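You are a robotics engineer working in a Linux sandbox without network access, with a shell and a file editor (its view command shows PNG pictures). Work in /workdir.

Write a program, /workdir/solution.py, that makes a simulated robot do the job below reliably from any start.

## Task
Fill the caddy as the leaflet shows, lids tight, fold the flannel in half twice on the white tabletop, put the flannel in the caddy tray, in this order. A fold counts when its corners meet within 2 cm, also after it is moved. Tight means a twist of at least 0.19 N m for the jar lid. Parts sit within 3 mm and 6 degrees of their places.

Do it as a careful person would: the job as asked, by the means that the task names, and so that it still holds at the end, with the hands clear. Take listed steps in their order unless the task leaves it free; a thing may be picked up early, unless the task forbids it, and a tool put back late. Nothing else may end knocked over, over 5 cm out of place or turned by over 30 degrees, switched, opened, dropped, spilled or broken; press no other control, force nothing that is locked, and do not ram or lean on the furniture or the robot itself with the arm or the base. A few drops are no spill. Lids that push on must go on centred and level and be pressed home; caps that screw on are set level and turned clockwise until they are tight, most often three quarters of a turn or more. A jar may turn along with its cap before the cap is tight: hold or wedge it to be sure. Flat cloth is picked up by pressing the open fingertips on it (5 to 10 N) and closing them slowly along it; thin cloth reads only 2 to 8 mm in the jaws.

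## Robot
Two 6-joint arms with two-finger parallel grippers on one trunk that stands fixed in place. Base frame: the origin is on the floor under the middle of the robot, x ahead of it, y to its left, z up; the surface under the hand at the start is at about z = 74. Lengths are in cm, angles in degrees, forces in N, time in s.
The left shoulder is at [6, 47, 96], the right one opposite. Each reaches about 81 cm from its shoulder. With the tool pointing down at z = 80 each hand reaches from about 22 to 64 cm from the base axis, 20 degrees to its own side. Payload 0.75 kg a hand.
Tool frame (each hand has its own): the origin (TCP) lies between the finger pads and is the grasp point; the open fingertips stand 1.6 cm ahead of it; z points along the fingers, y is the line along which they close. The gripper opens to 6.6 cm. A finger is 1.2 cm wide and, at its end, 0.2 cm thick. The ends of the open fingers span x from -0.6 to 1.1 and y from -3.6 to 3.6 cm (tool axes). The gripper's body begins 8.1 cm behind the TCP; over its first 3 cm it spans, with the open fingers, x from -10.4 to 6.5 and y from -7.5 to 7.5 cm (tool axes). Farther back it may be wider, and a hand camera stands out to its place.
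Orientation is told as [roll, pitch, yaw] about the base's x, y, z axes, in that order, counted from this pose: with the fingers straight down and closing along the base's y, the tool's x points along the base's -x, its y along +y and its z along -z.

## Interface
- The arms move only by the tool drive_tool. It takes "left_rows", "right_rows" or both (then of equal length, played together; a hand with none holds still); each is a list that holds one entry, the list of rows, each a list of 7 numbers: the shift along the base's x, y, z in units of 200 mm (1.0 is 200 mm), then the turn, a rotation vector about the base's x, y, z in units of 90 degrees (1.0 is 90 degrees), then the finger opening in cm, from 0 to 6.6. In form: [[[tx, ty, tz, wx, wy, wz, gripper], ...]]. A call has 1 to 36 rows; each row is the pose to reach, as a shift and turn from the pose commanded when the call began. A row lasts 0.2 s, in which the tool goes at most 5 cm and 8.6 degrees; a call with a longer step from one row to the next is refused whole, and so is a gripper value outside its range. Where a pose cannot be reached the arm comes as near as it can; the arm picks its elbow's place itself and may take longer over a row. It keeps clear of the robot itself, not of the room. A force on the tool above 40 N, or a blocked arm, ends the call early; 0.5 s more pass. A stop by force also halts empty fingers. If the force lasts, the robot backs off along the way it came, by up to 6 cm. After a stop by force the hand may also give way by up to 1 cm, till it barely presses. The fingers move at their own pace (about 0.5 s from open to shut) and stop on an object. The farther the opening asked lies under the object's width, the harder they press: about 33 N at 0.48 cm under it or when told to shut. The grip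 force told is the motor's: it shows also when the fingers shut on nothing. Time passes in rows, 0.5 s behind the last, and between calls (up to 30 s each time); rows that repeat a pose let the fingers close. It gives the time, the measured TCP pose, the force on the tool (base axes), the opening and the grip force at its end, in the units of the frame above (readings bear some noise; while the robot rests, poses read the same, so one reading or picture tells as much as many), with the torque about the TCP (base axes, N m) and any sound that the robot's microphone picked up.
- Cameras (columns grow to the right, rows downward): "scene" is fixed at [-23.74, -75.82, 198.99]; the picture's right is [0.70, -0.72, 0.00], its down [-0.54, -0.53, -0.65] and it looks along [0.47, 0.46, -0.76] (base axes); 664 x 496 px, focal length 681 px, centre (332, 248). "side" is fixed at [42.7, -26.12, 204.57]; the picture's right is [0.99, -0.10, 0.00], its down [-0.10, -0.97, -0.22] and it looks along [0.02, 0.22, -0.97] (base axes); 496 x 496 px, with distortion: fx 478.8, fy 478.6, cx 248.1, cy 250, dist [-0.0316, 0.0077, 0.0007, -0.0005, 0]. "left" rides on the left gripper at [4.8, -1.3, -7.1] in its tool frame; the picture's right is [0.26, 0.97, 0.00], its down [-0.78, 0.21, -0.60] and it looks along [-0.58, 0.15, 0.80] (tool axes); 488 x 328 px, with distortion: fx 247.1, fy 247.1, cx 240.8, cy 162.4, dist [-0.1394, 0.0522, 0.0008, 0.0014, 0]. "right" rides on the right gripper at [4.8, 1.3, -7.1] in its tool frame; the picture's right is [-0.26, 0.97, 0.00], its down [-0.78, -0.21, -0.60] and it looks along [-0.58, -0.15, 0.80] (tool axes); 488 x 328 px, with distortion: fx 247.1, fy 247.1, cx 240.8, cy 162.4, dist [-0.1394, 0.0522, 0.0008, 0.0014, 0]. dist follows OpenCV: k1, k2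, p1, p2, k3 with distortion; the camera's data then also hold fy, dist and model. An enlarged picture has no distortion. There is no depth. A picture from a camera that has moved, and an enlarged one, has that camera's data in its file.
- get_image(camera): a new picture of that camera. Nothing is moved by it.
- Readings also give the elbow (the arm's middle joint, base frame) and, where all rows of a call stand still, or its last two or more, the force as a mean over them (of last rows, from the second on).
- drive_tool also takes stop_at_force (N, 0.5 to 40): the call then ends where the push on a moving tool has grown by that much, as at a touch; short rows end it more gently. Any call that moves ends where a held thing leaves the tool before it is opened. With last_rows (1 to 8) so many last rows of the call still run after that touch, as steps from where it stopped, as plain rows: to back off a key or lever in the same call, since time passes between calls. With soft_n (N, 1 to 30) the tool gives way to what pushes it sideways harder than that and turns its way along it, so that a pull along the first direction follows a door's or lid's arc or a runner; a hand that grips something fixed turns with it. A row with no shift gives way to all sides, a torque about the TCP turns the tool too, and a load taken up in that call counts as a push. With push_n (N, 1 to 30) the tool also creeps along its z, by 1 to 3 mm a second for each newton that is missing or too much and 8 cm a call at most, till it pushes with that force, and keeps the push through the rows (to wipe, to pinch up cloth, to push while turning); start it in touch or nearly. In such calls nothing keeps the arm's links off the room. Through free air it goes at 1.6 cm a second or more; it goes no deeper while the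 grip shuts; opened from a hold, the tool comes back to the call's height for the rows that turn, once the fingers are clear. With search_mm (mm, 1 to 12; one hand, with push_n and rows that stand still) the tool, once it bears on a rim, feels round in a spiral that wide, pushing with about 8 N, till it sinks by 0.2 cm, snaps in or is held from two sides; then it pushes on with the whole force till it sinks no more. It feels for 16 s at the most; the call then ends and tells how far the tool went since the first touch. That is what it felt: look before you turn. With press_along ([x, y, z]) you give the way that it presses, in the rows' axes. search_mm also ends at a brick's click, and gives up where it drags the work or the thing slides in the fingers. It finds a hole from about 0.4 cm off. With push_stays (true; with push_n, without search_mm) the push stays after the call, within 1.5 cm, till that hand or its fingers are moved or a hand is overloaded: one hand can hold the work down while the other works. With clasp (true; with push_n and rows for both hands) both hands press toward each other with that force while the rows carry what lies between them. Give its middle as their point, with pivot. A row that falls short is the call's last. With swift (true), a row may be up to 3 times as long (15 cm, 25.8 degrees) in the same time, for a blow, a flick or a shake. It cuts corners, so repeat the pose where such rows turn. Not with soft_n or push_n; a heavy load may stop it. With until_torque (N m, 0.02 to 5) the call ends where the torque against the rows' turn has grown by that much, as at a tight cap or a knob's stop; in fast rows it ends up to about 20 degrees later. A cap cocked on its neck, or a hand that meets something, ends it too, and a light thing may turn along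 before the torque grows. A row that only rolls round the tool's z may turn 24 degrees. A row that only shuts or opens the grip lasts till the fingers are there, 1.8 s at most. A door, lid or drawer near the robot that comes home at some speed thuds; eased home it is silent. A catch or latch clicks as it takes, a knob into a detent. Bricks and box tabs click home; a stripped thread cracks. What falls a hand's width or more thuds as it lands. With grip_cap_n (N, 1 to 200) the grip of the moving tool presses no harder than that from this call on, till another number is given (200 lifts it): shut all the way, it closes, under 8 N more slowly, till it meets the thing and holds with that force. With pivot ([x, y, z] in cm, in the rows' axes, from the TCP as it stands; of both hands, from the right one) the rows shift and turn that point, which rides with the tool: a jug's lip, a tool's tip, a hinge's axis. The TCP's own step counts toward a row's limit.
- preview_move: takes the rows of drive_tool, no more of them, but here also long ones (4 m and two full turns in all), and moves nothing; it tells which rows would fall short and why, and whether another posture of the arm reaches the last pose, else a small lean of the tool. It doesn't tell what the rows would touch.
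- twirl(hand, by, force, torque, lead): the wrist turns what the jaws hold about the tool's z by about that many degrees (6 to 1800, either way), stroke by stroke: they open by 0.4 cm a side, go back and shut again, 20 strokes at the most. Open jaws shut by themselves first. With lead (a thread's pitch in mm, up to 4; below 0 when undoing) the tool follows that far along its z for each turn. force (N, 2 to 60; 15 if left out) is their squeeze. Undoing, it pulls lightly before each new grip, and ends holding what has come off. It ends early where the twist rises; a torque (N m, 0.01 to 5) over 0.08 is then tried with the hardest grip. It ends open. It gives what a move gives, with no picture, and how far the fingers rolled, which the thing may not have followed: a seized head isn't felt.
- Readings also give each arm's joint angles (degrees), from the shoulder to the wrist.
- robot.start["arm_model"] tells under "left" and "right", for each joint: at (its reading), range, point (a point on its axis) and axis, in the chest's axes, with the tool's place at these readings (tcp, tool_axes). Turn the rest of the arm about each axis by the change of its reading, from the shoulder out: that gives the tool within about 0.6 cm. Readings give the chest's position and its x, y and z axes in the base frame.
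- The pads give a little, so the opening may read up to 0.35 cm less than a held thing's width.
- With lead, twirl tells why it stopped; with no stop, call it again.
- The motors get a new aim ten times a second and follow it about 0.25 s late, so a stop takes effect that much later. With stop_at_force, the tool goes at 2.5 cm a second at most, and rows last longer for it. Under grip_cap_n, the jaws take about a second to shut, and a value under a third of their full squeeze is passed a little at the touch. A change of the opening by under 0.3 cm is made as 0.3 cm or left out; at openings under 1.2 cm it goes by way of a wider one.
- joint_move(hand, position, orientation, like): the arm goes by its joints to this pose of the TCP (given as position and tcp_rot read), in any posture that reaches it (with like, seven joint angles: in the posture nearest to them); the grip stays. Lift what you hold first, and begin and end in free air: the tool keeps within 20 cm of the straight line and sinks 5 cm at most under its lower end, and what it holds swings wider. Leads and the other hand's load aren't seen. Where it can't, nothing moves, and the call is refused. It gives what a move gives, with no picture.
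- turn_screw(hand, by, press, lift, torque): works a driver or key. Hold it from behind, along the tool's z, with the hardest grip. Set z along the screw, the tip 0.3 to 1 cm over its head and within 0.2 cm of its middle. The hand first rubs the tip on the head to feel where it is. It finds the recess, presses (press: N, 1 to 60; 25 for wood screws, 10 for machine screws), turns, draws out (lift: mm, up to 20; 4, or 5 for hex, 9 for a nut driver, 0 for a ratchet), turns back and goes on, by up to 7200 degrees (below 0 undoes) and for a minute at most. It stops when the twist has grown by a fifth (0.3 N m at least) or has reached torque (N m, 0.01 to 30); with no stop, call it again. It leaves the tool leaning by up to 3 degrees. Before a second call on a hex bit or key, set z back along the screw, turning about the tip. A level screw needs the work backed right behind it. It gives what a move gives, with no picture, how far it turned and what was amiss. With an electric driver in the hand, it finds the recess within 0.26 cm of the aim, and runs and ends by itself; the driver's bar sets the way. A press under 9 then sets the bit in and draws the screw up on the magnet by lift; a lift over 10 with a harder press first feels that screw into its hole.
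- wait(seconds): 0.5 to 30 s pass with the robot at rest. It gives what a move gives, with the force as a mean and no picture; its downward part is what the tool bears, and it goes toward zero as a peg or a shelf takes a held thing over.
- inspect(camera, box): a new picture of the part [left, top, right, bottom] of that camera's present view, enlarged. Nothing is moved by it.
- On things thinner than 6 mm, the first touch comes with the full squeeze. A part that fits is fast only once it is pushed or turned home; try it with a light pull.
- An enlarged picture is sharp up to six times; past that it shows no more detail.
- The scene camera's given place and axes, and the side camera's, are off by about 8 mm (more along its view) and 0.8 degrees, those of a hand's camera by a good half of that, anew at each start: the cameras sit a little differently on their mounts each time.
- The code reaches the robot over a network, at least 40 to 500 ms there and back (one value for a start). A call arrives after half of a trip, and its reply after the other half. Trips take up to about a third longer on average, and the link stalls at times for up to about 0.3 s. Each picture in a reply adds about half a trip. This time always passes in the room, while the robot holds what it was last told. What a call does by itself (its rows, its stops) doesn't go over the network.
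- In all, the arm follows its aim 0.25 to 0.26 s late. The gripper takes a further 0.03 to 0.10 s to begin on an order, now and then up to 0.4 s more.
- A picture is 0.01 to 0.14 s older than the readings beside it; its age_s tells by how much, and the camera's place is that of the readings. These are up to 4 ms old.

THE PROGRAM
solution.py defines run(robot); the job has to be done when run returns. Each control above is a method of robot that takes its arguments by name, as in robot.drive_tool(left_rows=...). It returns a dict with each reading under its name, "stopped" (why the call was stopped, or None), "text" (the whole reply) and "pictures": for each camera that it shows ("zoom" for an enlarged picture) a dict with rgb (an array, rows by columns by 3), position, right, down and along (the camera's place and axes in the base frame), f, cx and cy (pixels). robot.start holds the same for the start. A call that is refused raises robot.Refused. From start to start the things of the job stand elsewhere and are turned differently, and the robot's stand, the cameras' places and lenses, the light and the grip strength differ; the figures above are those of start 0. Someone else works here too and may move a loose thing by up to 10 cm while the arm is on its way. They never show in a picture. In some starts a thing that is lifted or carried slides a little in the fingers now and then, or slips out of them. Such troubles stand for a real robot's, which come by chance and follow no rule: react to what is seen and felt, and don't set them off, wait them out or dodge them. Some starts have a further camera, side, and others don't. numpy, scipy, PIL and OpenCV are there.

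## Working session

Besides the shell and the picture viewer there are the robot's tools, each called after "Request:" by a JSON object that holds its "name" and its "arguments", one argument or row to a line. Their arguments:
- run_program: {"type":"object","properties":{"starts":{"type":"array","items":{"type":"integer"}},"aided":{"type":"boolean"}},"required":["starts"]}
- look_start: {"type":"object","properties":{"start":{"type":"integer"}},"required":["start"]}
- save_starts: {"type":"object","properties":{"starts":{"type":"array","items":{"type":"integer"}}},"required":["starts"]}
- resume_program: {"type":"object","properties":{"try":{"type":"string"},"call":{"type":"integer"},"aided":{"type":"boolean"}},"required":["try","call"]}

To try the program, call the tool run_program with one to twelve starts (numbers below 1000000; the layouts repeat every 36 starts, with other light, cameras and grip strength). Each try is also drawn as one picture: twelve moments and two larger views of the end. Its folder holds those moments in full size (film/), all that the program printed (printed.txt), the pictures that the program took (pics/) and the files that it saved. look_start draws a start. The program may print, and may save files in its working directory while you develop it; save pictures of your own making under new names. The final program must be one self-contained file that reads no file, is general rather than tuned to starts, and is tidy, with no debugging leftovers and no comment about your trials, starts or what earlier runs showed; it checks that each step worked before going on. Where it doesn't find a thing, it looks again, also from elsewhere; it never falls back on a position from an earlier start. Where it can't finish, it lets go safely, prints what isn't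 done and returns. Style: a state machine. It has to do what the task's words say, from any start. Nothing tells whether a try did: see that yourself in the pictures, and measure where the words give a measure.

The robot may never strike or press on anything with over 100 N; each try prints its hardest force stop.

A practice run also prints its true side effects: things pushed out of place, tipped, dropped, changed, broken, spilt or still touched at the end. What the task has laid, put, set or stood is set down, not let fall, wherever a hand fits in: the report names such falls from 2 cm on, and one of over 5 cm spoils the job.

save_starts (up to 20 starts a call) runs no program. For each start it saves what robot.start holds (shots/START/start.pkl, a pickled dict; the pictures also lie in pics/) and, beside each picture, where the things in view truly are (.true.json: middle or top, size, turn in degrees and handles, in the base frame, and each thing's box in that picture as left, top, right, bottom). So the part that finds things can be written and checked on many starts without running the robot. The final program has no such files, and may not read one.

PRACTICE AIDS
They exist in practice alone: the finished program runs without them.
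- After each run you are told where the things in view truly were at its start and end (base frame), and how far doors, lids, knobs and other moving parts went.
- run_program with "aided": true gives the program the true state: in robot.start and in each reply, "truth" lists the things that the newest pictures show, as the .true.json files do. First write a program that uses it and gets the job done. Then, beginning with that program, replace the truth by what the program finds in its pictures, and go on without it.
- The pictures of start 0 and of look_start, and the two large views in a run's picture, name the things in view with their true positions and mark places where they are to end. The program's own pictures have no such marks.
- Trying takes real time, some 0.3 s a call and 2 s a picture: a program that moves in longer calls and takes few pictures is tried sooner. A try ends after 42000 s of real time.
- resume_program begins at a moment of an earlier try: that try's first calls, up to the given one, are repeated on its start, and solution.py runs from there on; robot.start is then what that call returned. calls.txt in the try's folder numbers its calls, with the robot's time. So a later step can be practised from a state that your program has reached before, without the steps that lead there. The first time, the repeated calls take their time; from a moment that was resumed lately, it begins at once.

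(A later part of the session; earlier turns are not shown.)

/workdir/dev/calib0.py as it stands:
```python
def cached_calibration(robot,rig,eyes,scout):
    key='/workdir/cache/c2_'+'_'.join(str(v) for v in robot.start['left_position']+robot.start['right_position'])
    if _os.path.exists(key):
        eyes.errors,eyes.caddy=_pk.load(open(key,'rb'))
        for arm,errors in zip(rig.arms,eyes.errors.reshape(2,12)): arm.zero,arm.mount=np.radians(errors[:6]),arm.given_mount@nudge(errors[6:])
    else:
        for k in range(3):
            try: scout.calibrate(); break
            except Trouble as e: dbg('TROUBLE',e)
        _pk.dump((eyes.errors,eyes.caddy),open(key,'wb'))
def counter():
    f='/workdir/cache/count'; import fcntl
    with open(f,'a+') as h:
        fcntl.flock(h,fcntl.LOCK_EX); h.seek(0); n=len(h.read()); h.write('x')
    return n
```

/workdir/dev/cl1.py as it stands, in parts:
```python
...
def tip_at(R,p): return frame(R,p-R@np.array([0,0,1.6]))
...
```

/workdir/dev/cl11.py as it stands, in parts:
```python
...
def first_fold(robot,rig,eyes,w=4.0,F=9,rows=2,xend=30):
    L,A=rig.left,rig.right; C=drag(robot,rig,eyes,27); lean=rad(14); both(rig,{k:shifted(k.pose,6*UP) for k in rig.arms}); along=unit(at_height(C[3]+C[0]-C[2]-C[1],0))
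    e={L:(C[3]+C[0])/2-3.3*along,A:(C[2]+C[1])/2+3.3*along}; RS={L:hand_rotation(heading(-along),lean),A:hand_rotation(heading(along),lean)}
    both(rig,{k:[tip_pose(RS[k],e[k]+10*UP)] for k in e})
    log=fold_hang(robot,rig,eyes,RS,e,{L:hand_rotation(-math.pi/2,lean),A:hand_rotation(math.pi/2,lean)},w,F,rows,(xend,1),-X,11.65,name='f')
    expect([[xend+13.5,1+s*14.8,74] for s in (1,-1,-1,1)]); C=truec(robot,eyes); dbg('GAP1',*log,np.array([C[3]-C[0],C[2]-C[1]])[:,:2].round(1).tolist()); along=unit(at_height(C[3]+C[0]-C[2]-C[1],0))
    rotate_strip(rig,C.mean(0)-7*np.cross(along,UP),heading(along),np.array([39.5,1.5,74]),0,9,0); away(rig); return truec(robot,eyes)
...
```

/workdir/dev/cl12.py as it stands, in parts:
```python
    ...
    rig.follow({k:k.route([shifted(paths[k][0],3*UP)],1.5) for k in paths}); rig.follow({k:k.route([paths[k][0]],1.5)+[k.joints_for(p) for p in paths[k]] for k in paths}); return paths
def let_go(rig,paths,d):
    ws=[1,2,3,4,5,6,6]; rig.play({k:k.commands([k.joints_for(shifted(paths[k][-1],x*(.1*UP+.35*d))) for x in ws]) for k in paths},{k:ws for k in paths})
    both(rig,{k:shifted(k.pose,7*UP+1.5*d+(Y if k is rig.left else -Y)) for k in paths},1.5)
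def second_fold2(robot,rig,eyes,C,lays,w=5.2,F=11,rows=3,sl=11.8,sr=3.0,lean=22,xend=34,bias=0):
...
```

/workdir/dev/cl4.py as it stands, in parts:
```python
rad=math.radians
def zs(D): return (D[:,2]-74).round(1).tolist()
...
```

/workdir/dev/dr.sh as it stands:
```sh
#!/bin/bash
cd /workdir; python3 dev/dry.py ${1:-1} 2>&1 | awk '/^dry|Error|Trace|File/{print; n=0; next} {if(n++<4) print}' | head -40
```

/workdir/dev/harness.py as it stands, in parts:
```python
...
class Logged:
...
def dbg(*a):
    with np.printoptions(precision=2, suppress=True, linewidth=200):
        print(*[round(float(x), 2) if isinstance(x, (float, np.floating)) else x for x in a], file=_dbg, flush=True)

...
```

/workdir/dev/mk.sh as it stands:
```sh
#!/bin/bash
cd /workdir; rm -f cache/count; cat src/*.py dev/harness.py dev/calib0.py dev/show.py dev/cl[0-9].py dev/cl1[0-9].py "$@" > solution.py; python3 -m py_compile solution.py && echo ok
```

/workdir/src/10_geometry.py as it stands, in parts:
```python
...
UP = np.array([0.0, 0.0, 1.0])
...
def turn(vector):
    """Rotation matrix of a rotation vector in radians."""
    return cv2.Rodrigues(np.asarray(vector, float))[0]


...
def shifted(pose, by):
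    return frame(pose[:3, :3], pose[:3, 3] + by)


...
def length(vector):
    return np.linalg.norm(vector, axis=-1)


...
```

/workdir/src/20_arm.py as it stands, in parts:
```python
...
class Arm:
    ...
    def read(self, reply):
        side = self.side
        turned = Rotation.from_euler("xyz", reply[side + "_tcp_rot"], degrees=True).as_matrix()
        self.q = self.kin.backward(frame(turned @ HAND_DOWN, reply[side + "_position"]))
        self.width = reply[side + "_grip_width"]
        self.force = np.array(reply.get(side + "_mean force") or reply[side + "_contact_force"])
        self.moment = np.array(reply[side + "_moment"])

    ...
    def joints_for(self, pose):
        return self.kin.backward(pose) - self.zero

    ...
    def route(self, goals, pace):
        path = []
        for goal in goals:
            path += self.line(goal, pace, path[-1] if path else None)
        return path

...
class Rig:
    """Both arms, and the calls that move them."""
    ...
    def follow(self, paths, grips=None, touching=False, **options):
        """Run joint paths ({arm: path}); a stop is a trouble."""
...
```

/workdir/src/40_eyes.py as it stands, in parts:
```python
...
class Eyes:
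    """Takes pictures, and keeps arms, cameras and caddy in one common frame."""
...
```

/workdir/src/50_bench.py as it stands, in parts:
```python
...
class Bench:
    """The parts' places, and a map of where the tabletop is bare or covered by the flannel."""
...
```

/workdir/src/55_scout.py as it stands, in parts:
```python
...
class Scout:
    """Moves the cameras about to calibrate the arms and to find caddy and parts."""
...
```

```bash
cd /workdir && cat dev/dry.py dev/cl0.py; grep -n -A14 -E '^def (taut|tips|tip_pose|tip_at|both|pressed|press_on|drag|rotate_strip|rel|away|carry_deep|truec|expect)\(' dev/cl[1-9].py | cut -c1-260 | head -150
```

```text
import sys; sys.path.insert(0,'/workdir/dev')
from mock import *
import inspect
S=module(); T=common.truth(33); N=int(sys.argv[1]) if len(sys.argv)>1 else 1
for n in range(N):
    m=Mock(S); m.truth=T; S.Logged=lambda r:r; S.counter=lambda:n; S.save=lambda *a:None; S.dbg=lambda *a:None
    st={'C':np.array(common.truth(33)['flannel']['own_corners'])}
    def cal(r,rig,eyes,*a): eyes.M=np.eye(4); eyes.look=lambda *a,**k:None
    S.cached_calibration=cal; S.truec=S.corners_true=lambda r,e:st['C'].copy()
    if n==0: orig={k:getattr(S,k) for k in ('drag','hang_fold','rotate_strip','page','page2','hang2') if hasattr(S,k)}
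    def drag(r,rig,e,x=23.9,y=1.0):
        orig['drag'](r,rig,e,x,y); st['C']=np.array([[x,y+14.5,74],[x,y-14.5,74],[x+29.7,y-14.5,74],[x+29.7,y+14.5,74]],float); return st['C'].copy()
    def hf(rig,e,RS,w,F,end,d,*a,**k):
        orig['hang_fold'](rig,e,RS,w,F,end,d,*a,**k); x=end[0]-13.5*d[0]; st['C']=np.array([[x,end[1]+s*14.8,74] for s in (1,-1,-1,1)],float)
    def rs(rig,m0,h0,m1,h1,*a):
        orig['rotate_strip'](rig,m0,h0,m1,h1,*a); st['C']=(st['C']-m0)@S.rot_z(h1-h0).T+m1
    def wrap_page(name):
        def pg(r,rig,e,C,*a,**k):
            orig[name](r,rig,e,C,*a,**k); u=S.unit(C[0]-C[1]); f=np.cross(u,S.UP)*k.get('hand',1); st['C']=np.array([C[1]]*4)
            T['flannel']['corners']=[C[1],C[1]+14.8*u,C[1]+14.8*(u+f),C[1]+14.8*f]; return st['C'].copy()
        return pg
    def h2(rig,e,RS,w,F,end,d,*a,**k):
        orig['hang2'](rig,e,RS,w,F,end,d,*a,**k); x=end[0]-13.5*d[0]
        if 'seq' in k:
            c=np.array([x,end[1]-7.4,74]); st['C']=np.array([c]*4); T['flannel']['corners']=[c,c+14.8*d,c+14.8*(d+S.Y),c+14.8*S.Y]
        else: st['C']=np.array([[x,end[1]+s*14.8,74] for s in (1,-1,-1,1)],float)
    def ex(C,O=None):
        st['C']=np.array(C,float)
        if O is not None: T['flannel']['corners']=O
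    S.expect=ex
    S.hang2=h2
    S.drag,S.hang_fold,S.rotate_strip=drag,hf,rs
    for k in ('page','page2'):
        if k in orig: setattr(S,k,wrap_page(k))
    S.main(m); print('dry',n,'done')
def edge_at(view,p,inward):
    s=np.arange(-4,4,.05); P=at_height(p,74.1)+s[:,None]*inward
    m=sample(view.material('purple'),view.project(P))>.5
    return P[np.argmax(m)]
def tip_pose(R,p):
    low=max((R@np.array([x,0,1.6]))[2]*-1 for x in (-.6,.6))
    o=np.array(p,float)-R@np.array([0,0,1.6]); o[2]=p[2]+low
    return frame(R,o)
COMPL=np.radians([0.14,0.14,0.11,0.42,0.40,0.4])
def pressed(arm,q,force):
    return q+COMPL*arm.kin.torques(q,-force*UP,carry(arm.pose_at(q),[0,0,1.6]))
def save(name,view,scale=1):
    cv2.imwrite(name+'.jpg',(np.clip(view.image,0,1.1)**.8/1.08*255).astype(np.uint8)[:,:,::-1])
def corners_true(robot,eyes):
    T=robot.truth; c=T['caddy']; M=eyes.caddy@inverse(table_pose(*c['centre'][:2],c['yaw']))
    return carry(M,T['flannel']['own_corners'])
def both(rig,goals,pace=3.5,grip=None):
    rig.follow({a:a.route(g if isinstance(g,list) else [g],pace) for a,g in goals.items()},None if grip is None else {a:grip for a in goals})
def press_on(rig,paths,F):
    cmd={a:[pressed(a,c,F) for c in a.commands(p)] for a,p in paths.items()}
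    s=rig.play(cmd)
    if s: dbg('STOP',s)
def pinch(rig,spec,w,F=7):
    both(rig,{a:[tip_pose(R,g+5*UP),tip_pose(R,g+1.5*UP)] for a,(R,g) in spec.items()},grip=w)
    both(rig,{a:tip_pose(R,g+.3*UP) for a,(R,g) in spec.items()},pace=1)
    press_on(rig,{a:a.line(tip_pose(R,g),1.0) for a,(R,g) in spec.items()},F)
    dbg('pressed',*[a.place-tip_pose(*spec[a])[:3,3] for a in spec],*[a.force for a in spec])
    s=rig.play({a:[a.q+a.lag]*9 for a in spec},{a:np.linspace(w,0,7)[1:] for a in spec}); dbg('width',s,*[a.width for a in spec])
def arc(a,b,h,n):
    t=np.linspace(0,1,n+1)[1:]; s=(1-np.cos(np.pi*t))/2
    return a+(b-a)*s[:,None]+h*(1-np.abs(2*s-1)**1.5)[:,None]*UP
def shot(robot,eyes,name,at,r=22):
    save(name+'_a',eyes.look('scene',at,r)); C=corners_true(robot,eyes); dbg(name,C.ravel(),robot.truth['flannel'].get('lies_open')); return C
def away(rig):
    both(rig,{a:[shifted(a.pose,8*UP),frame(hand_rotation(a.bearing(p)),p)] for a,p in ((rig.left,np.array([32,38,100.])),(rig.right,np.array([24,-76,102.])))})
def drag(robot,rig,eyes,x=23.9,y=1.0):
    L,Rr=rig.left,rig.right; eyes.look('scene'); C=corners_true(robot,eyes)
    lean=math.radians(10); RS={L:hand_rotation(-math.pi/2,lean),Rr:hand_rotation(math.pi/2,lean)}
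    along=unit(at_height(C[0]-C[1],0)); inward=np.cross(along,UP); W=28.8
    a={L:at_height(C[0]+3*inward-2.5*along,74.2),Rr:at_height(C[1]+3*inward+2.5*along,74.2)}
    b={L:np.array([x+3,y+W/2-2.5,74.2]),Rr:np.array([x+3,y+2.5-W/2,74.2])}
    both(rig,{k:[tip_pose(RS[k],a[k]+12*UP),tip_pose(RS[k],a[k]+1*UP)] for k in a},grip=2.0)
    press_on(rig,{k:k.line(tip_pose(RS[k],a[k]),1.0) for k in a},5)
    press_on(rig,{k:[k.joints_for(tip_pose(RS[k],p)) for p in np.linspace(a[k],b[k],14)] for k in a},5)
    both(rig,{k:tip_pose(RS[k],b[k]+3*UP) for k in a},1.5)
    eyes.look('scene'); return corners_true(robot,eyes)
def pinch2(rig,spec,w,F=7,out=.7,still=1.0):
    """spec: arm -> (R, edge point, outward)"""
    g={a:at_height(e+(out-w/2)*o,74.15) for a,(R,e,o) in spec.items()}; RS={a:spec[a][0] for a in spec}
    both(rig,{a:[tip_pose(RS[a],g[a]+6*UP),tip_pose(RS[a],g[a]+1.8*UP)] for a in spec},grip=w)
    both(rig,{a:tip_pose(RS[a],g[a]+.5*UP) for a in spec},pace=1)
    press_on(rig,{a:a.line(tip_pose(RS[a],g[a]),1.0) for a in spec},F)
    n=8; end={a:g[a]-still*w/2*spec[a][2] for a in spec}
    cmd={a:[pressed(a,c,F) for c in a.commands([a.joints_for(tip_pose(RS[a],p)) for p in np.linspace(g[a],end[a],n+1)[1:]])] for a in spec}
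    s=rig.play({a:c+c[-1:]*2 for a,c in cmd.items()},{a:np.linspace(w,0,n+1)[1:] for a in spec})
    if s: press_on(rig,{a:a.line(tip_pose(RS[a],end[a]),1.0,least=4) for a in spec},F)
    dbg('width',(s or '')[:40],*[a.width for a in spec],*[carry(a.pose,[0,0,1.6])-end[a] for a in spec])
    return end
def peek(robot,eyes,name,at,r=15):
    save(name,eyes.look('side' if 'side' in eyes.fixed else 'scene',at,r)); eyes.look('scene'); C=corners_true(robot,eyes); dbg(name,C.ravel(),robot.truth['flannel'].get('lies_open')); return C
def spread(C): return max(length(a-b) for a in C for b in C)
def pinch3(rig,spec,w,F=7,z=74.15,n=8):
    """spec: arm -> (R, centre point)"""
    g={a:at_height(spec[a][1],z) for a in spec}; RS={a:spec[a][0] for a in spec}
    both(rig,{a:[tip_pose(RS[a],g[a]+6*UP),tip_pose(RS[a],g[a]+2.2*UP)] for a in spec},grip=w)
    both(rig,{a:tip_pose(RS[a],g[a]+.7*UP) for a in spec},pace=1)
    press_on(rig,{a:a.line(tip_pose(RS[a],g[a]),1.0) for a in spec},F); z0=[a.place-tip_pose(RS[a],g[a])[:3,3] for a in spec]
    s=rig.play({a:[a.q+a.lag]*(n+3) for a in spec},{a:np.linspace(w,0,n+1)[1:] for a in spec})
    if s: press_on(rig,{a:a.line(tip_pose(RS[a],g[a]),1.0,least=4) for a in spec},F)
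    dbg('width',(s or '')[:40],*[a.width for a in spec],*z0,*[a.place-tip_pose(RS[a],g[a])[:3,3] for a in spec])
    return g
def lay_path(end,d,hang,run,h,n=22):
    """tips' path that ends at end (+h) after running along d"""
    u=np.linspace(0,1,n)[:,None]
    return end-run*d*(1-u)+UP*(h+(hang-h)*np.sqrt(np.clip(1-u**2,0,1))*.5+(hang-h)*(1-u)*.5)
def tips(rig,RS,P): rig.follow({k:[k.joints_for(tip_pose(RS[k],p)) for p in P[k]] for k in P})
dev/cl1.py:2:def truec(robot,eyes):
dev/cl1.py-3-    eyes.look('scene'); T=robot.truth
dev/cl1.py-4-    if not hasattr(eyes,'M'):
dev/cl1.py-5-        c=[t for t in robot.start['truth'] if t['name']=='caddy'][0]; eyes.M=eyes.caddy@inverse(table_pose(*c['centre'][:2],c['yaw']))
dev/cl1.py-6-    return carry(eyes.M,T['flannel']['own_corners'])
dev/cl1.py-7-def fold1(robot,rig,eyes,xend=29,yend=2):
dev/cl1.py-8-    L,Rr=rig.left,rig.right
dev/cl1.py-9-    C=drag(robot,rig,eyes,27); lean=math.radians(14)
dev/cl1.py-10-    along=unit(at_height(C[3]+C[0]-C[2]-C[1],0)); sd=4
dev/cl1.py-11-    RS={L:hand_rotation(heading(-along),lean),Rr:hand_rotation(heading(along),lean)}
dev/cl1.py-12-    e={L:(C[3]+C[0])/2-sd*along,Rr:(C[2]+C[1])/2+sd*along}; half=length(e[L]-e[Rr])/2
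dev/cl1.py-13-    both(rig,{k:[shifted(k.pose,6*UP),tip_pose(RS[k],e[k]+8*UP)] for k in e})
dev/cl1.py-14-    a=pinch3(rig,{k:(RS[k],e[k]) for k in e},4.2)
dev/cl1.py-15-    both(rig,{k:tip_pose(RS[k],a[k]+16*UP) for k in e},1.5)
dev/cl1.py-16-    RS={L:hand_rotation(-math.pi/2,lean),Rr:hand_rotation(math.pi/2,lean)}
--
dev/cl1.py:135:def tip_at(R,p): return frame(R,p-R@np.array([0,0,1.6]))
dev/cl1.py-136-def fold1c(robot,rig,eyes,xm=39.5,yend=10.5):
dev/cl1.py-137-    L,Rr=rig.left,rig.right
dev/cl1.py-138-    C=drag(robot,rig,eyes,27); lean=math.radians(14)
dev/cl1.py-139-    along=unit(at_height(C[3]+C[0]-C[2]-C[1],0)); sd=3.3
dev/cl1.py-140-    RS={L:hand_rotation(heading(-along),lean),Rr:hand_rotation(heading(along),lean)}
dev/cl1.py-141-    e={L:(C[3]+C[0])/2-sd*along,Rr:(C[2]+C[1])/2+sd*along}; half=length(e[L]-e[Rr])/2
dev/cl1.py-142-    both(rig,{k:[shifted(k.pose,6*UP),tip_pose(RS[k],e[k]+8*UP)] for k in e})
dev/cl1.py-143-    a=pinch3(rig,{k:(RS[k],e[k]) for k in e},4.2)
dev/cl1.py-144-    both(rig,{k:tip_pose(RS[k],a[k]+17*UP) for k in e},1.5); m0=(a[L]+a[Rr])/2+17*UP; h0=heading(along)
dev/cl1.py-145-    P=lay_path(np.array([xm,yend,74.15]),Y,14,15,.7); m1=P[0]+2*UP
dev/cl1.py-146-    def poses(m,h,u):
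dev/cl1.py-147-        ax=toward(h); tl=(1-u)*lean*-ax+u*math.radians(24)*toward(-.9); tr=(1-u)*lean*ax+u*math.radians(14)*toward(1.2)
dev/cl1.py-148-        return {L:tip_at(hand_rotation(h-math.pi,length(tl),heading(tl)),m+half*ax),Rr:tip_at(hand_rotation(h,length(tr),heading(tr)),m-half*ax)}
dev/cl1.py-149-    sweep(rig,lambda u:poses(m0+(m1-m0)*u,h0*(1-u),u),22)
--
dev/cl1.py:182:def rotate_strip(rig,m0,h0,m1,h1,half=9):
dev/cl1.py-183-    L,Rr=rig.left,rig.right
dev/cl1.py-184-    def poses(u,up=0):
dev/cl1.py-185-        m=at_height(m0+(m1-m0)*u,74.1+up); h=h0+(h1-h0)*u; ax=toward(h); r={}
dev/cl1.py-186-        for k,s in ((L,1),(Rr,-1)):
dev/cl1.py-187-            p=m+s*half*ax; t=math.radians(16)*unit(toward(k.bearing(p))-.6*s*ax)
dev/cl1.py-188-            r[k]=tip_at(hand_rotation(h,length(t),heading(t)),p)
dev/cl1.py-189-        return r
dev/cl1.py-190-    both(rig,{k:[poses(0,10)[k],poses(0,1.5)[k]] for k in rig.arms},grip=.6)
dev/cl1.py-191-    press_on(rig,{k:k.line(poses(0)[k],.8) for k in rig.arms},4)
dev/cl1.py-192-    press_on(rig,{k:[k.joints_for(poses(u)[k]) for u in np.linspace(0,1,20)] for k in rig.arms},4)
dev/cl1.py-193-    both(rig,{k:[poses(1,3)[k],poses(1,10)[k]] for k in rig.arms},2)
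dev/cl1.py-194-def carry2(robot,rig,eyes,kind,w=5.2,tilt=8,back=0,F=7):
dev/cl1.py-195-    A=rig.right; C=truec(robot,eyes); O=carry(eyes.M,robot.truth['flannel']['corners']); m=at_height(O.mean(0),74); u=unit(at_height(O[length(O-C.mean(0)).argmin()]-m,0))
dev/cl1.py-196-    d=u if kind=='diag' else rot_z(math.pi/4)@u
--
dev/cl2.py:1:def rotate_strip(rig,m0,h0,m1,h1,half=9,off=0,grow=.35):
dev/cl2.py-2-    L,Rr=rig.left,rig.right
dev/cl2.py-3-    def poses(u,up=0):
dev/cl2.py-4-        m=at_height(m0+(m1-m0)*u,74.1+up); h=h0+(h1-h0)*u; ax=toward(h); r={}
dev/cl2.py-5-        for k,s in ((L,1),(Rr,-1)):
dev/cl2.py-6-            p=m+(off+s*(half+grow*u))*ax
dev/cl2.py-7-            r[k]=tip_pose(hand_rotation(h-(math.pi/2 if s>0 else 0),math.radians(18)),p)
dev/cl2.py-8-        return r
dev/cl2.py-9-    both(rig,{k:[poses(0,10)[k],poses(0,1.5)[k]] for k in rig.arms},grip=1.5)
dev/cl2.py-10-    press_on(rig,{k:k.line(poses(0)[k],.8) for k in rig.arms},4)
dev/cl2.py-11-    press_on(rig,{k:[k.joints_for(poses(u)[k]) for u in np.linspace(0,1,20)] for k in rig.arms},4)
dev/cl2.py-12-    both(rig,{k:[poses(1,3)[k],shifted(poses(1,8)[k],(k is L)*np.array([-3,6,0]))] for k in rig.arms},2)
dev/cl2.py-13-def two_folds(robot,rig,eyes,sr=2.0,w=4.2,F=7,off1=0,off2=0,pics=False):
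dev/cl2.py-14-    L,Rr=rig.left,rig.right
dev/cl2.py-15-    C=drag(robot,rig,eyes,27); lean=math.radians(14); along=unit(at_height(C[3]+C[0]-C[2]-C[1],0))
--
dev/cl2.py:83:def taut(end,d,run,top,h,n=20,flat=1.5):
dev/cl2.py-84-    u=np.linspace(0,1,n)[:,None]; P=end-(flat+(run-flat)*(1-u))*d+UP*(h+(top-h)*(1-u))
dev/cl2.py-85-    return np.vstack([P,end+h*UP-flat*d/2,end+h*UP])
dev/cl2.py-86-def hang2(rig,e,RS,w,F,end,d,z=74.15,h=.7,RS2=None,look=None,run=22,seq=None):
dev/cl2.py-87-    L,Rr=rig.left,rig.right; half=length(e[L]-e[Rr])/2
dev/cl2.py-88-    both(rig,{k:[tip_pose(RS[k],e[k]+10*UP)] for k in e})
dev/cl2.py-89-    if seq is None: a=pinch3(rig,{k:(RS[k],e[k]) for k in e},w,F,z)
dev/cl2.py-90-    else:
dev/cl2.py-91-        a=pinch3(rig,{L:(RS[L],e[L])},w,F,z); rig.move(L,tip_pose(RS[L],a[L]+seq*UP),pace=1)
dev/cl2.py-92-        if look: look('l')
dev/cl2.py-93-        a.update(pinch3(rig,{Rr:(RS[Rr],e[Rr])},w,F,z))
dev/cl2.py-94-    if look: look('a')
dev/cl2.py-95-    both(rig,{k:tip_pose(RS[k],a[k]+16*UP) for k in e},1.5); RS=RS2 or RS
dev/cl2.py-96-    if look: look('b')
dev/cl2.py-97-    P={k:taut(at_height(end+s*half*Y,z),d,run,14,h) for k,s in ((L,1),(Rr,-1))}
--
dev/cl3.py:2:def expect(C,O=None): pass
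dev/cl3.py-3-def tips_of(arm,pose=None):
dev/cl3.py-4-    return carry(arm.pose if pose is None else pose,[[0,s*(arm.width/2+.1),1.6] for s in (-1,1)])
dev/cl3.py-5-def level(rig,arm,R,g,F=4):
dev/cl3.py-6-    h=[]; rig.move(arm,tip_pose(R,g+5*UP),grip=6.6)
dev/cl3.py-7-    for k,s in enumerate((-1,1)):
dev/cl3.py-8-        P=shifted(tip_pose(R@rot_x(s*math.radians(4)),g),.24*UP)
dev/cl3.py-9-        rig.move(arm,shifted(P,1.0*UP),pace=1.2); press_on(rig,{arm:arm.line(P,.4,least=4)},F); h.append(tips_of(arm)[k,2]); rig.move(arm,shifted(arm.pose,1.2*UP),pace=1.2)
dev/cl3.py-10-    return R@rot_x((h[0]-h[1])/6.8),np.mean(h),math.degrees((h[0]-h[1])/6.8)
dev/cl3.py-11-def ridge(rig,arm,R,g,w,F,step=.35,fade=None):
dev/cl3.py-12-    rig.move(arm,tip_pose(R,g+3.5*UP),grip=w); rig.move(arm,tip_pose(R,g+.6*UP),pace=1.2); rig.settle(arm,tip_pose(R,g+.5*UP),1.6,.07,2)
dev/cl3.py-13-    cs=arm.commands(arm.line(tip_pose(R,g),.4,least=3)); rig.play({arm:[pressed(arm,c,F) for c in cs]}); c=cs[-1]; off=tip(arm)-g
dev/cl3.py-14-    ws=np.linspace(w,0,int(w/step)+1)[1:]; Fs=[F if fade is None else np.interp(x,[w-3.1,w-2.3],[fade,F]) for x in ws]
dev/cl3.py-15-    if rig.play({arm:[pressed(arm,c,f) for f in Fs+Fs[-1:]*2]},{arm:ws}): rig.play({arm:[pressed(arm,c,Fs[-1])]*5},{arm:0})
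dev/cl3.py-16-    return off
--
dev/cl5.py:1:def rel(C,v):
dev/cl5.py-2-    D=C-C[1]; return ' '.join('%.1f/%.1f'%(-D[k]@v,D[k]@np.cross(v,UP)) for k in (2,0,3))+' s%.2f'%spread(C)
dev/cl5.py-3-def fold_strip(robot,rig,eyes,xend=30,yend=1,w=4.0,off=0):
dev/cl5.py-4-    L,Rr=rig.left,rig.right
dev/cl5.py-5-    C=drag(robot,rig,eyes,27); lean=rad(14); both(rig,{k:shifted(k.pose,6*UP) for k in rig.arms}); along=unit(at_height(C[3]+C[0]-C[2]-C[1],0))
dev/cl5.py-6-    e={L:(C[3]+C[0])/2-3.3*along+off*X,Rr:(C[2]+C[1])/2+3.3*along+off*X}; RS={L:hand_rotation(heading(-along),lean),Rr:hand_rotation(heading(along),lean)}
dev/cl5.py-7-    both(rig,{k:[tip_pose(RS[k],e[k]+10*UP)] for k in e}); a=pinch3(rig,{k:(RS[k],e[k]) for k in e},w,7)
dev/cl5.py-8-    RS={L:hand_rotation(-math.pi/2,lean),Rr:hand_rotation(math.pi/2,lean)}; half=11.65
dev/cl5.py-9-    both(rig,{k:tip_pose(RS[k],a[k]+16*UP) for k in e},1.5)
dev/cl5.py-10-    P={k:taut(np.array([xend,yend+s*half,74.15]),-X,18,14,.7) for k,s in ((L,1),(Rr,-1))}
dev/cl5.py-11-    both(rig,{k:tip_pose(RS[k],P[k][0]+2*UP) for k in e},1.5); tips(rig,RS,P)
dev/cl5.py-12-    rig.play({k:[k.q+k.lag]*4 for k in a},{k:[1,2,3,4] for k in a})
dev/cl5.py-13-    both(rig,{k:shifted(k.pose,7*UP-X) for k in a},1.5)
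dev/cl5.py-14-    expect([[xend+13.5,yend+s*14.8,74] for s in (1,-1,-1,1)]); C=truec(robot,eyes); dbg('GAP1',np.array([C[3]-C[0],C[2]-C[1]]).round(1).tolist()); return C
dev/cl5.py-15-def ruck(robot,rig,eyes,C,p=1.0,span=6.0,F=4,w=6.6):
--
dev/cl6.py:24:def carry_deep(robot,rig,eyes,v,end,side=2.5,H=7.5,back=3.5,lam=10,hl=20,**kw):
dev/cl6.py-25-    L,A=rig.left,rig.right; C=truec(robot,eyes); O=carry(eyes.M,robot.truth['flannel']['corners']); lf=np.cross(v,UP); m=at_height(O.mean(0),74); m=m+lf*((O@lf).max()-7.4-m@lf); e=m+v*(np.sort(O@v)[-2:].mean()-m@v)
dev/cl6.py-26-    R0=hand_rotation(heading(-lf),rad(16)); R=turn(np.cross(-v,UP)*rad(9))@R0
dev/cl6.py-27-    log=bulge_pinch(rig,L,R,e+(7.4-side)*lf,v,**kw)
dev/cl6.py-28-    if L.width<.1: rig.move(L,shifted(L.pose,3*UP),pace=1.5); log+=hem(robot,eyes,rig,L,R0,e+(7.4-side)*lf,v,3.4,2.6,5,.1,9,False,.46)[2:]
dev/cl6.py-29-    log.append('grip '+rel(truec(robot,eyes),v)); a=tip(L)
dev/cl6.py-30-    rig.play({L:L.commands([L.joints_for(tip_at(R0,a+H*math.sin(u*math.pi/2)*UP-back*(1-math.cos(u*math.pi/2))*v)) for u in np.linspace(0,1,10)[1:]])}); save('c0',eyes.look('scene',m+3*UP,12)); log.append('up '+rel(truec(robot,eyes),v))
dev/cl6.py-31-    g=at_height(tip(L)+(e-tip(L))@lf*lf-.3*lf,75.0); RR=hand_rotation(heading(-lf),rad(33),heading(lf)); b=-RR[:,2]
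dev/cl6.py-32-    rig.move(A,tip_pose(RR,g+16*b-4*lf),tip_pose(RR,g+9*b+.7*v),grip=6.6); rig.move(A,tip_pose(RR,g+.7*v),pace=1.2); save('c1',eyes.look('right'))
dev/cl6.py-33-    cs=A.commands([A.joints_for(tip_pose(RR,g+x*v)) for x in np.linspace(.7,0,12)])
dev/cl6.py-34-    if rig.play({A:cs+cs[-1:]*2},{A:np.linspace(6.6,0,12)}): rig.set_grip(A,0,5)
dev/cl6.py-35-    log+=['R%.2f'%A.width,'bit '+rel(truec(robot,eyes),v)]
dev/cl6.py-36-    rig.set_grip(L,3.5,3); rig.move(L,shifted(L.pose,5*UP+3*lf),pace=2); rig.move(L,frame(hand_rotation(0),(32,38,100)))
dev/cl6.py-37-    R=hand_rotation(heading(-lf),rad(hl),heading(lf)); rig.play({A:A.commands(A.line(tip_pose(R,g+13*UP-3*lf-3*v),1.5))})
dev/cl6.py-38-    D=truec(robot,eyes); log.append((D-tip(A))[[2,1,0,3],2].round(1)); Lh=float(np.clip(tip(A)[2]-D[:,2].mean(),6,11)); save('c2',eyes.look('scene',tip(A)-1*UP,11))
```

```bash
cd /workdir && python3 - <<'E'
import re
s=open('dev/cl12.py').read()
new='''def resample(K,step=1.1):
    K=np.array(K,float); s=np.append(0,np.cumsum(length(np.diff(K[:,:2],axis=0)))); u=np.linspace(0,s[-1],int(s[-1]/step)+2)
    return np.array([np.interp(u,s,K[:,j]) for j in range(K.shape[1])]).T
def lay_two(rig,RS2,zs,end,d,half,hang,lam=0,kind='taut',h=.8):
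    L,A=rig.left,rig.right; paths={}; l1=min(lam,10)
    K={'taut':[(hang+5.2,hang+1.2,lam),(9,7,lam),(1.5,h,l1),(0,h,l1)],
       'drag':[(hang+11,hang+1.2,lam),(hang+8,hang-1.5,lam),(hang+1,hang-3,lam),(6,5.5,lam),(1.5,h,l1),(0,h,l1)],
       'arc':[(hang+8,hang+1,lam),(hang+5.5,hang-1,lam),(hang-2,hang-3,lam),(4,5.5,lam),(1,h,l1),(0,h,l1)]}[kind]
    for k,s in ((L,1),(A,-1)):
        paths[k]=[tip_at(turn(np.cross(-d,UP)*rad(l))@RS2[k],np.array([end[0],end[1]+s*half,zs[k]+.35+z])-r*d) for r,z,l in resample(K)]
    rig.follow({k:k.route([shifted(paths[k][0],3*UP)],1.5) for k in paths}); rig.follow({k:k.route([paths[k][0]],1.5)+[k.joints_for(p) for p in paths[k]] for k in paths}); return paths
'''
s=new+s[s.index('def let_go'):]
open('dev/cl12.py','w').write(s)
E
cat > dev/exp43.py <<'E'
VS=[dict(sl=11.8,xend=30),dict(sl=13.2,sr=2.5,xend=30)]; LS=[dict(lam=0,kind='drag'),dict(lam=25,kind='taut'),dict(lam=25,kind='arc')]
def main(robot):
    robot=Logged(robot); n=counter(); rig=Rig(robot); eyes=Eyes(rig); bench=Bench(eyes); cached_calibration(robot,rig,eyes,Scout(rig,eyes,bench)); dbg('VAR',n,VS[n%2])
    C=first_fold(robot,rig,eyes); G=second_fold2(robot,rig,eyes,C,LS[n%3:]+LS[:n%3],**VS[n%2])
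E
dev/mk.sh dev/exp43.py && dev/dr.sh 2; cat dev/mock.py
```

```text
ok
REACH left [53.6  6.9 92. ] [ -35.   53.   34.  -18.   80. -123.]
REACH right [52.4 -3.9 91.8] [ 38.  58.  25.  17.  83. 128.]
REACH right [52.9 -4.2 91.7] [ 37.  60.  22.  17.  85. 127.]
REACH right [53.  -4.3 91.6] [ 37.  60.  22.  18.  85. 127.]
dry 0 done
REACH left [34.   7.6 80.3] [-58.  26. 114.  41.  11. 180.]
REACH left [33.   7.4 79.1] [ -58.   28.  114.   33.   10. -176.]
REACH right [34.1 -4.7 80.1] [ 60.  30. 107. -36.  14. 178.]
REACH right [33.1 -4.7 79.6] [  61.   30.  109.  -41.   14. -177.]
dry 1 done
"""kinematics-only stand-in for the robot: catches reach and row errors offline"""
import sys,os,math,numpy as np,importlib.util
sys.path.insert(0,'/workdir/dev'); import common
from scipy.spatial.transform import Rotation as Ro
BOXES=np.array([[[-10.4,-3,-13],[0,3,-8.1]],[[-2.5,-7.5,-11.5],[2.5,7.5,-8.1]],[[0,-3.5,-11],[6.8,3.5,-6.3]],[[-2,-5,-8.1],[2,5,-3]],[[-3.5,-3.5,-20],[3.5,3.5,-11]]])
PTS=np.vstack([lo+(hi-lo)*np.stack(np.meshgrid(*[np.linspace(0,1,6)]*3),-1).reshape(-1,3) for lo,hi in BOXES])
def module(path='/workdir/solution.py'):
    os.makedirs('/tmp/mock',exist_ok=True); os.chdir('/tmp/mock')
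    sp=importlib.util.spec_from_file_location('sol',path); S=importlib.util.module_from_spec(sp); sys.modules['sol']=S; sp.loader.exec_module(S); return S
class Mock:
    class Refused(Exception): pass
    def __init__(self,S,n=33):
        self.S=S; self.start=common.start(n); self.rig=S.Rig(self); self.P={a.side:a.pose for a in self.rig.arms}; self.g={'left':6.6,'right':6.6}; self.worst={}
    def reply(self,text=''):
        r={'stopped':None,'text':text,'pictures':{}}
        for s,P in self.P.items():
            r[s+'_position']=list(P[:3,3]); r[s+'_tcp_rot']=list(Ro.from_matrix(P[:3,:3]@self.S.HAND_DOWN.T).as_euler('xyz',degrees=True)); r[s+'_grip_width']=self.g[s]; r[s+'_contact_force']=[0,0,0]; r[s+'_moment']=[0,0,0]
        return r
    def drive_tool(self,**kw):
        S=self.S
        tr={a.side:[self.P[a.side]] for a in self.rig.arms}
        for a in self.rig.arms:
            rows=kw.get(a.side+'_rows')
            if not rows: continue
            base=self.P[a.side]
            for r in rows[0]:
                P=S.frame(S.turn(np.array(r[3:6])*math.pi/2)@base[:3,:3],base[:3,3]+20*np.array(r[:3])); q=a.kin.backward(P)
                tr[a.side].append(P)
                if np.any(q<a.kin.low) or np.any(q>a.kin.high) or q[2]<math.radians(34): print('REACH',a.side,P[:3,3].round(1),np.degrees(q).round())
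            self.P[a.side]=P; self.g[a.side]=r[6]
        worst=9
        for k in range(max(map(len,tr.values()))):
            A,B=(t[min(k,len(t)-1)] for t in tr.values())
            for P,Q in ((A,B),(B,A)):
                p=S.carry(S.inverse(P)@Q,PTS); d=min(np.linalg.norm(np.maximum(np.maximum(lo-p,p-hi),0),axis=1).min() for lo,hi in BOXES)
                if d<worst: worst,where=d,(A[:3,3].round(1),B[:3,3].round(1))
        if worst<.8: print('HANDS',round(worst,1),where)
        return self.reply()
```

```bash
cd /workdir && python3 - <<'E'
s=open('dev/cl12.py').read()
s=s.replace("l1=min(lam,10)","l1=0").replace("(9,7,lam),(1.5","(9,7,.7*lam),(1.5").replace("(hang+11,hang+1.2,lam),(hang+8,hang-1.5,lam),(hang+1,hang-3,lam),(6,5.5,lam)","(hang+9,hang+.5,10),(hang+7,hang-1.5,8),(hang,hang-3,3),(6,5.5,0)").replace("(4,5.5,lam)","(4,5.5,.3*lam)")
open('dev/cl12.py','w').write(s)
E
dev/mk.sh dev/exp43.py && dev/dr.sh 3
```

```text
ok
dry 0 done
dry 1 done
dry 2 done
```

Request:
{"name": "run_program", "arguments": {
  "starts": [33,105,141,177,213,249],
  "aided": true
}}

```text
start 33: the program ran to its end; ended at 147 s after 62 calls; force stops 0; side effects: none; picture: runs/059_start33/film.png
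truly, at the start (base frame, cm): caddy middle [46.9, -31.0, 75.5], turned 70.0 degrees; soaking jar middle [32.6, 28.0, 76.8], turned -9.0 degrees; ring sieve middle [32.9, 40.0, 76.3], turned 20.0 degrees; silver wash bottle middle [48.6, 54.4, 78.5], turned 135.0 degrees; eye loupe middle [44.2, 34.2, 76.2], turned -122.0 degrees; ring brush middle [26.3, 32.2, 78.5], turned -59.0 degrees; jar lid middle [54.0, 41.6, 74.7], turned 42.0 degrees; bottle cap middle [50.0, 23.3, 75.0], turned -127.0 degrees; flannel middle [47.0, 6.3, 74.2], its own corners [[30.8, 19.1, 74.1], [33.7, -9.3, 74.3], [63.2, -6.6, 74.1], [60.5, 21.9, 74.1]], 97% lying open; white tabletop top [56.2, 7.5, 74.0], turned -90.0 degrees; caddy tray top [42.6, -29.5, 74.8], turned 70.0 degrees
truly, at the end (base frame, cm): caddy middle [46.9, -31.0, 75.5], turned 70.0 degrees; soaking jar middle [32.6, 28.0, 76.8], turned -9.0 degrees; ring sieve middle [32.9, 40.0, 76.3], turned 20.0 degrees; silver wash bottle middle [48.6, 54.4, 78.5], turned 135.0 degrees; eye loupe middle [44.2, 34.2, 76.2], turned -122.0 degrees; ring brush middle [26.3, 32.2, 78.5], turned -59.0 degrees; jar lid middle [54.0, 41.6, 74.7], turned 42.0 degrees; bottle cap middle [50.0, 23.3, 75.0], turned -127.0 degrees; flannel middle [35.7, 1.0, 74.6], its own corners [[43.5, -6.2, 74.1], [43.0, -4.1, 74.1], [41.9, -5.1, 74.1], [43.8, -6.2, 74.2]], 27% lying open; white tabletop top [56.2, 7.5, 74.0], turned -90.0 degrees; caddy tray top [42.6, -29.5, 74.8], turned 70.0 degrees

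start 105: the program ran to its end; ended at 147 s after 60 calls; force stops 0; side effects: none; picture: runs/059_start105/film.png
truly, at the start (base frame, cm): caddy middle [46.9, -31.1, 75.5], turned 70.0 degrees; soaking jar middle [32.6, 27.9, 76.8], turned -9.0 degrees; ring sieve middle [32.9, 40.0, 76.3], turned 20.0 degrees; silver wash bottle middle [48.6, 54.3, 78.5], turned 135.0 degrees; eye loupe middle [44.2, 34.2, 76.2], turned -122.0 degrees; ring brush middle [26.3, 32.2, 78.5], turned -59.0 degrees; jar lid middle [54.0, 41.6, 74.7], turned 42.0 degrees; bottle cap middle [50.0, 23.3, 75.0], turned -127.0 degrees; flannel middle [47.0, 6.3, 74.2], its own corners [[30.8, 19.1, 74.1], [33.6, -9.3, 74.3], [63.2, -6.6, 74.1], [60.5, 21.9, 74.1]], 97% lying open; white tabletop top [56.2, 7.5, 74.0], turned -90.0 degrees; caddy tray top [42.6, -29.5, 74.8], turned 70.0 degrees
truly, at the end (base frame, cm): caddy middle [46.9, -31.1, 75.5], turned 70.0 degrees; soaking jar middle [32.6, 27.9, 76.8], turned -9.0 degrees; ring sieve middle [32.9, 40.0, 76.3], turned 20.0 degrees; silver wash bottle middle [48.6, 54.3, 78.5], turned 135.0 degrees; eye loupe middle [44.2, 34.2, 76.2], turned -122.0 degrees; ring brush middle [26.3, 32.2, 78.5], turned -59.0 degrees; jar lid middle [54.0, 41.6, 74.7], turned 42.0 degrees; bottle cap middle [50.0, 23.3, 75.0], turned -127.0 degrees; flannel middle [36.4, 2.0, 74.6], its own corners [[46.7, 3.3, 74.2], [46.4, 3.2, 74.1], [42.0, -6.6, 74.1], [41.9, -7.6, 74.3]], 31% lying open; white tabletop top [56.2, 7.5, 74.0], turned -90.0 degrees; caddy tray top [42.6, -29.5, 74.8], turned 70.0 degrees

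start 141: the program ran to its end; ended at 165 s after 62 calls; force stops 0; side effects: none; picture: runs/059_start141/film.png
truly, at the start (base frame, cm): caddy middle [46.9, -31.1, 75.5], turned 70.0 degrees; soaking jar middle [32.6, 27.9, 76.8], turned -9.0 degrees; ring sieve middle [32.9, 40.0, 76.3], turned 20.0 degrees; silver wash bottle middle [48.6, 54.3, 78.5], turned 135.0 degrees; eye loupe middle [44.2, 34.2, 76.2], turned -122.0 degrees; ring brush middle [26.3, 32.2, 78.5], turned -59.0 degrees; jar lid middle [54.0, 41.6, 74.7], turned 42.0 degrees; bottle cap middle [50.0, 23.3, 75.0], turned -127.0 degrees; flannel middle [47.0, 6.3, 74.2], its own corners [[30.8, 19.1, 74.1], [33.6, -9.3, 74.3], [63.2, -6.6, 74.1], [60.5, 21.9, 74.1]], 97% lying open; white tabletop top [56.2, 7.5, 74.0], turned -90.0 degrees; caddy tray top [42.6, -29.5, 74.8], turned 70.0 degrees
truly, at the end (base frame, cm): caddy middle [46.9, -31.1, 75.5], turned 70.0 degrees; soaking jar middle [32.6, 27.9, 76.8], turned -9.0 degrees; ring sieve middle [32.9, 40.0, 76.3], turned 20.0 degrees; silver wash bottle middle [48.6, 54.3, 78.5], turned 135.0 degrees; eye loupe middle [44.2, 34.2, 76.2], turned -122.0 degrees; ring brush middle [26.3, 32.2, 78.5], turned -59.0 degrees; jar lid middle [54.0, 41.6, 74.7], turned 42.0 degrees; bottle cap middle [50.0, 23.3, 75.0], turned -127.0 degrees; flannel middle [36.2, 2.3, 74.5], its own corners [[46.4, 1.5, 74.5], [46.0, 1.1, 74.4], [43.3, -4.9, 74.1], [42.8, -5.6, 74.1]], 30% lying open; white tabletop top [56.2, 7.5, 74.0], turned -90.0 degrees; caddy tray top [42.6, -29.5, 74.8], turned 70.0 degrees

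start 177: the program ran to its end; ended at 151 s after 60 calls; force stops 0; side effects: none; picture: runs/059_start177/film.png
truly, at the start (base frame, cm): caddy middle [46.9, -31.1, 75.5], turned 70.0 degrees; soaking jar middle [32.6, 27.9, 76.8], turned -9.0 degrees; ring sieve middle [32.9, 40.0, 76.3], turned 20.0 degrees; silver wash bottle middle [48.6, 54.3, 78.5], turned 135.0 degrees; eye loupe middle [44.2, 34.2, 76.2], turned -122.0 degrees; ring brush middle [26.3, 32.2, 78.5], turned -59.0 degrees; jar lid middle [54.0, 41.6, 74.7], turned 42.0 degrees; bottle cap middle [50.0, 23.3, 75.0], turned -127.0 degrees; flannel middle [47.0, 6.3, 74.2], its own corners [[30.8, 19.1, 74.1], [33.6, -9.3, 74.3], [63.2, -6.6, 74.1], [60.5, 21.9, 74.1]], 97% lying open; white tabletop top [56.2, 7.5, 74.0], turned -90.0 degrees; caddy tray top [42.6, -29.5, 74.8], turned 70.0 degrees
truly, at the end (base frame, cm): caddy middle [46.9, -31.1, 75.5], turned 70.0 degrees; soaking jar middle [32.6, 27.9, 76.8], turned -9.0 degrees; ring sieve middle [32.9, 40.0, 76.3], turned 20.0 degrees; silver wash bottle middle [48.6, 54.3, 78.5], turned 135.0 degrees; eye loupe middle [44.2, 34.2, 76.2], turned -122.0 degrees; ring brush middle [26.3, 32.2, 78.5], turned -59.0 degrees; jar lid middle [54.0, 41.6, 74.7], turned 42.0 degrees; bottle cap middle [50.0, 23.3, 75.0], turned -127.0 degrees; flannel middle [36.6, 2.2, 74.7], its own corners [[45.8, 4.2, 75.6], [46.2, 4.9, 74.8], [43.0, -5.9, 74.1], [42.0, -7.8, 74.1]], 31% lying open; white tabletop top [56.2, 7.5, 74.0], turned -90.0 degrees; caddy tray top [42.6, -29.5, 74.8], turned 70.0 degrees

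start 213: the program ran to its end; ended at 166 s after 62 calls; force stops 0; side effects: none; picture: runs/059_start213/film.png
truly, at the start (base frame, cm): caddy middle [46.9, -31.0, 75.5], turned 70.0 degrees; soaking jar middle [32.6, 28.0, 76.8], turned -9.0 degrees; ring sieve middle [32.9, 40.0, 76.3], turned 20.0 degrees; silver wash bottle middle [48.6, 54.4, 78.5], turned 135.0 degrees; eye loupe middle [44.2, 34.2, 76.2], turned -122.0 degrees; ring brush middle [26.3, 32.2, 78.5], turned -59.0 degrees; jar lid middle [54.0, 41.6, 74.7], turned 42.0 degrees; bottle cap middle [50.0, 23.3, 75.0], turned -127.0 degrees; flannel middle [47.0, 6.3, 74.2], its own corners [[30.8, 19.1, 74.1], [33.7, -9.3, 74.3], [63.2, -6.6, 74.1], [60.5, 21.9, 74.1]], 97% lying open; white tabletop top [56.2, 7.5, 74.0], turned -90.0 degrees; caddy tray top [42.6, -29.5, 74.8], turned 70.0 degrees
truly, at the end (base frame, cm): caddy middle [46.9, -31.0, 75.5], turned 70.0 degrees; soaking jar middle [32.6, 28.0, 76.8], turned -9.0 degrees; ring sieve middle [32.9, 40.0, 76.3], turned 20.0 degrees; silver wash bottle middle [48.6, 54.4, 78.5], turned 135.0 degrees; eye loupe middle [44.2, 34.2, 76.2], turned -122.0 degrees; ring brush middle [26.3, 32.2, 78.5], turned -59.0 degrees; jar lid middle [54.0, 41.6, 74.7], turned 42.0 degrees; bottle cap middle [50.0, 23.3, 75.0], turned -127.0 degrees; flannel middle [35.7, 0.7, 74.5], its own corners [[43.7, -5.6, 74.1], [43.0, -5.2, 74.1], [40.2, -8.3, 74.1], [43.2, -6.7, 74.4]], 28% lying open; white tabletop top [56.2, 7.5, 74.0], turned -90.0 degrees; caddy tray top [42.6, -29.5, 74.8], turned 70.0 degrees

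start 249: the program ran to its end; ended at 159 s after 63 calls; force stops 0; side effects: none; picture: runs/059_start249/film.png
truly, at the start (base frame, cm): caddy middle [46.9, -31.0, 75.5], turned 70.0 degrees; soaking jar middle [32.6, 28.0, 76.8], turned -9.0 degrees; ring sieve middle [32.9, 40.0, 76.3], turned 20.0 degrees; silver wash bottle middle [48.6, 54.4, 78.5], turned 135.0 degrees; eye loupe middle [44.2, 34.2, 76.2], turned -122.0 degrees; ring brush middle [26.3, 32.2, 78.5], turned -59.0 degrees; jar lid middle [54.0, 41.6, 74.7], turned 42.0 degrees; bottle cap middle [50.0, 23.3, 75.0], turned -127.0 degrees; flannel middle [47.0, 6.3, 74.2], its own corners [[30.8, 19.1, 74.1], [33.7, -9.3, 74.3], [63.2, -6.6, 74.1], [60.5, 21.9, 74.1]], 97% lying open; white tabletop top [56.2, 7.5, 74.0], turned -90.0 degrees; caddy tray top [42.6, -29.5, 74.8], turned 70.0 degrees
truly, at the end (base frame, cm): caddy middle [46.9, -31.0, 75.5], turned 70.0 degrees; soaking jar middle [32.6, 28.0, 76.8], turned -9.0 degrees; ring sieve middle [32.9, 40.0, 76.3], turned 20.0 degrees; silver wash bottle middle [48.6, 54.4, 78.5], turned 135.0 degrees; eye loupe middle [44.2, 34.2, 76.2], turned -122.0 degrees; ring brush middle [26.3, 32.2, 78.5], turned -59.0 degrees; jar lid middle [54.0, 41.6, 74.7], turned 42.0 degrees; bottle cap middle [50.0, 23.3, 75.0], turned -127.0 degrees; flannel middle [35.7, 2.0, 74.5], its own corners [[45.6, -0.1, 74.7], [45.2, -1.7, 74.6], [42.9, -5.2, 74.1], [42.2, -5.7, 74.1]], 29% lying open; white tabletop top [56.2, 7.5, 74.0], turned -90.0 degrees; caddy tray top [42.6, -29.5, 74.8], turned 70.0 degrees
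```

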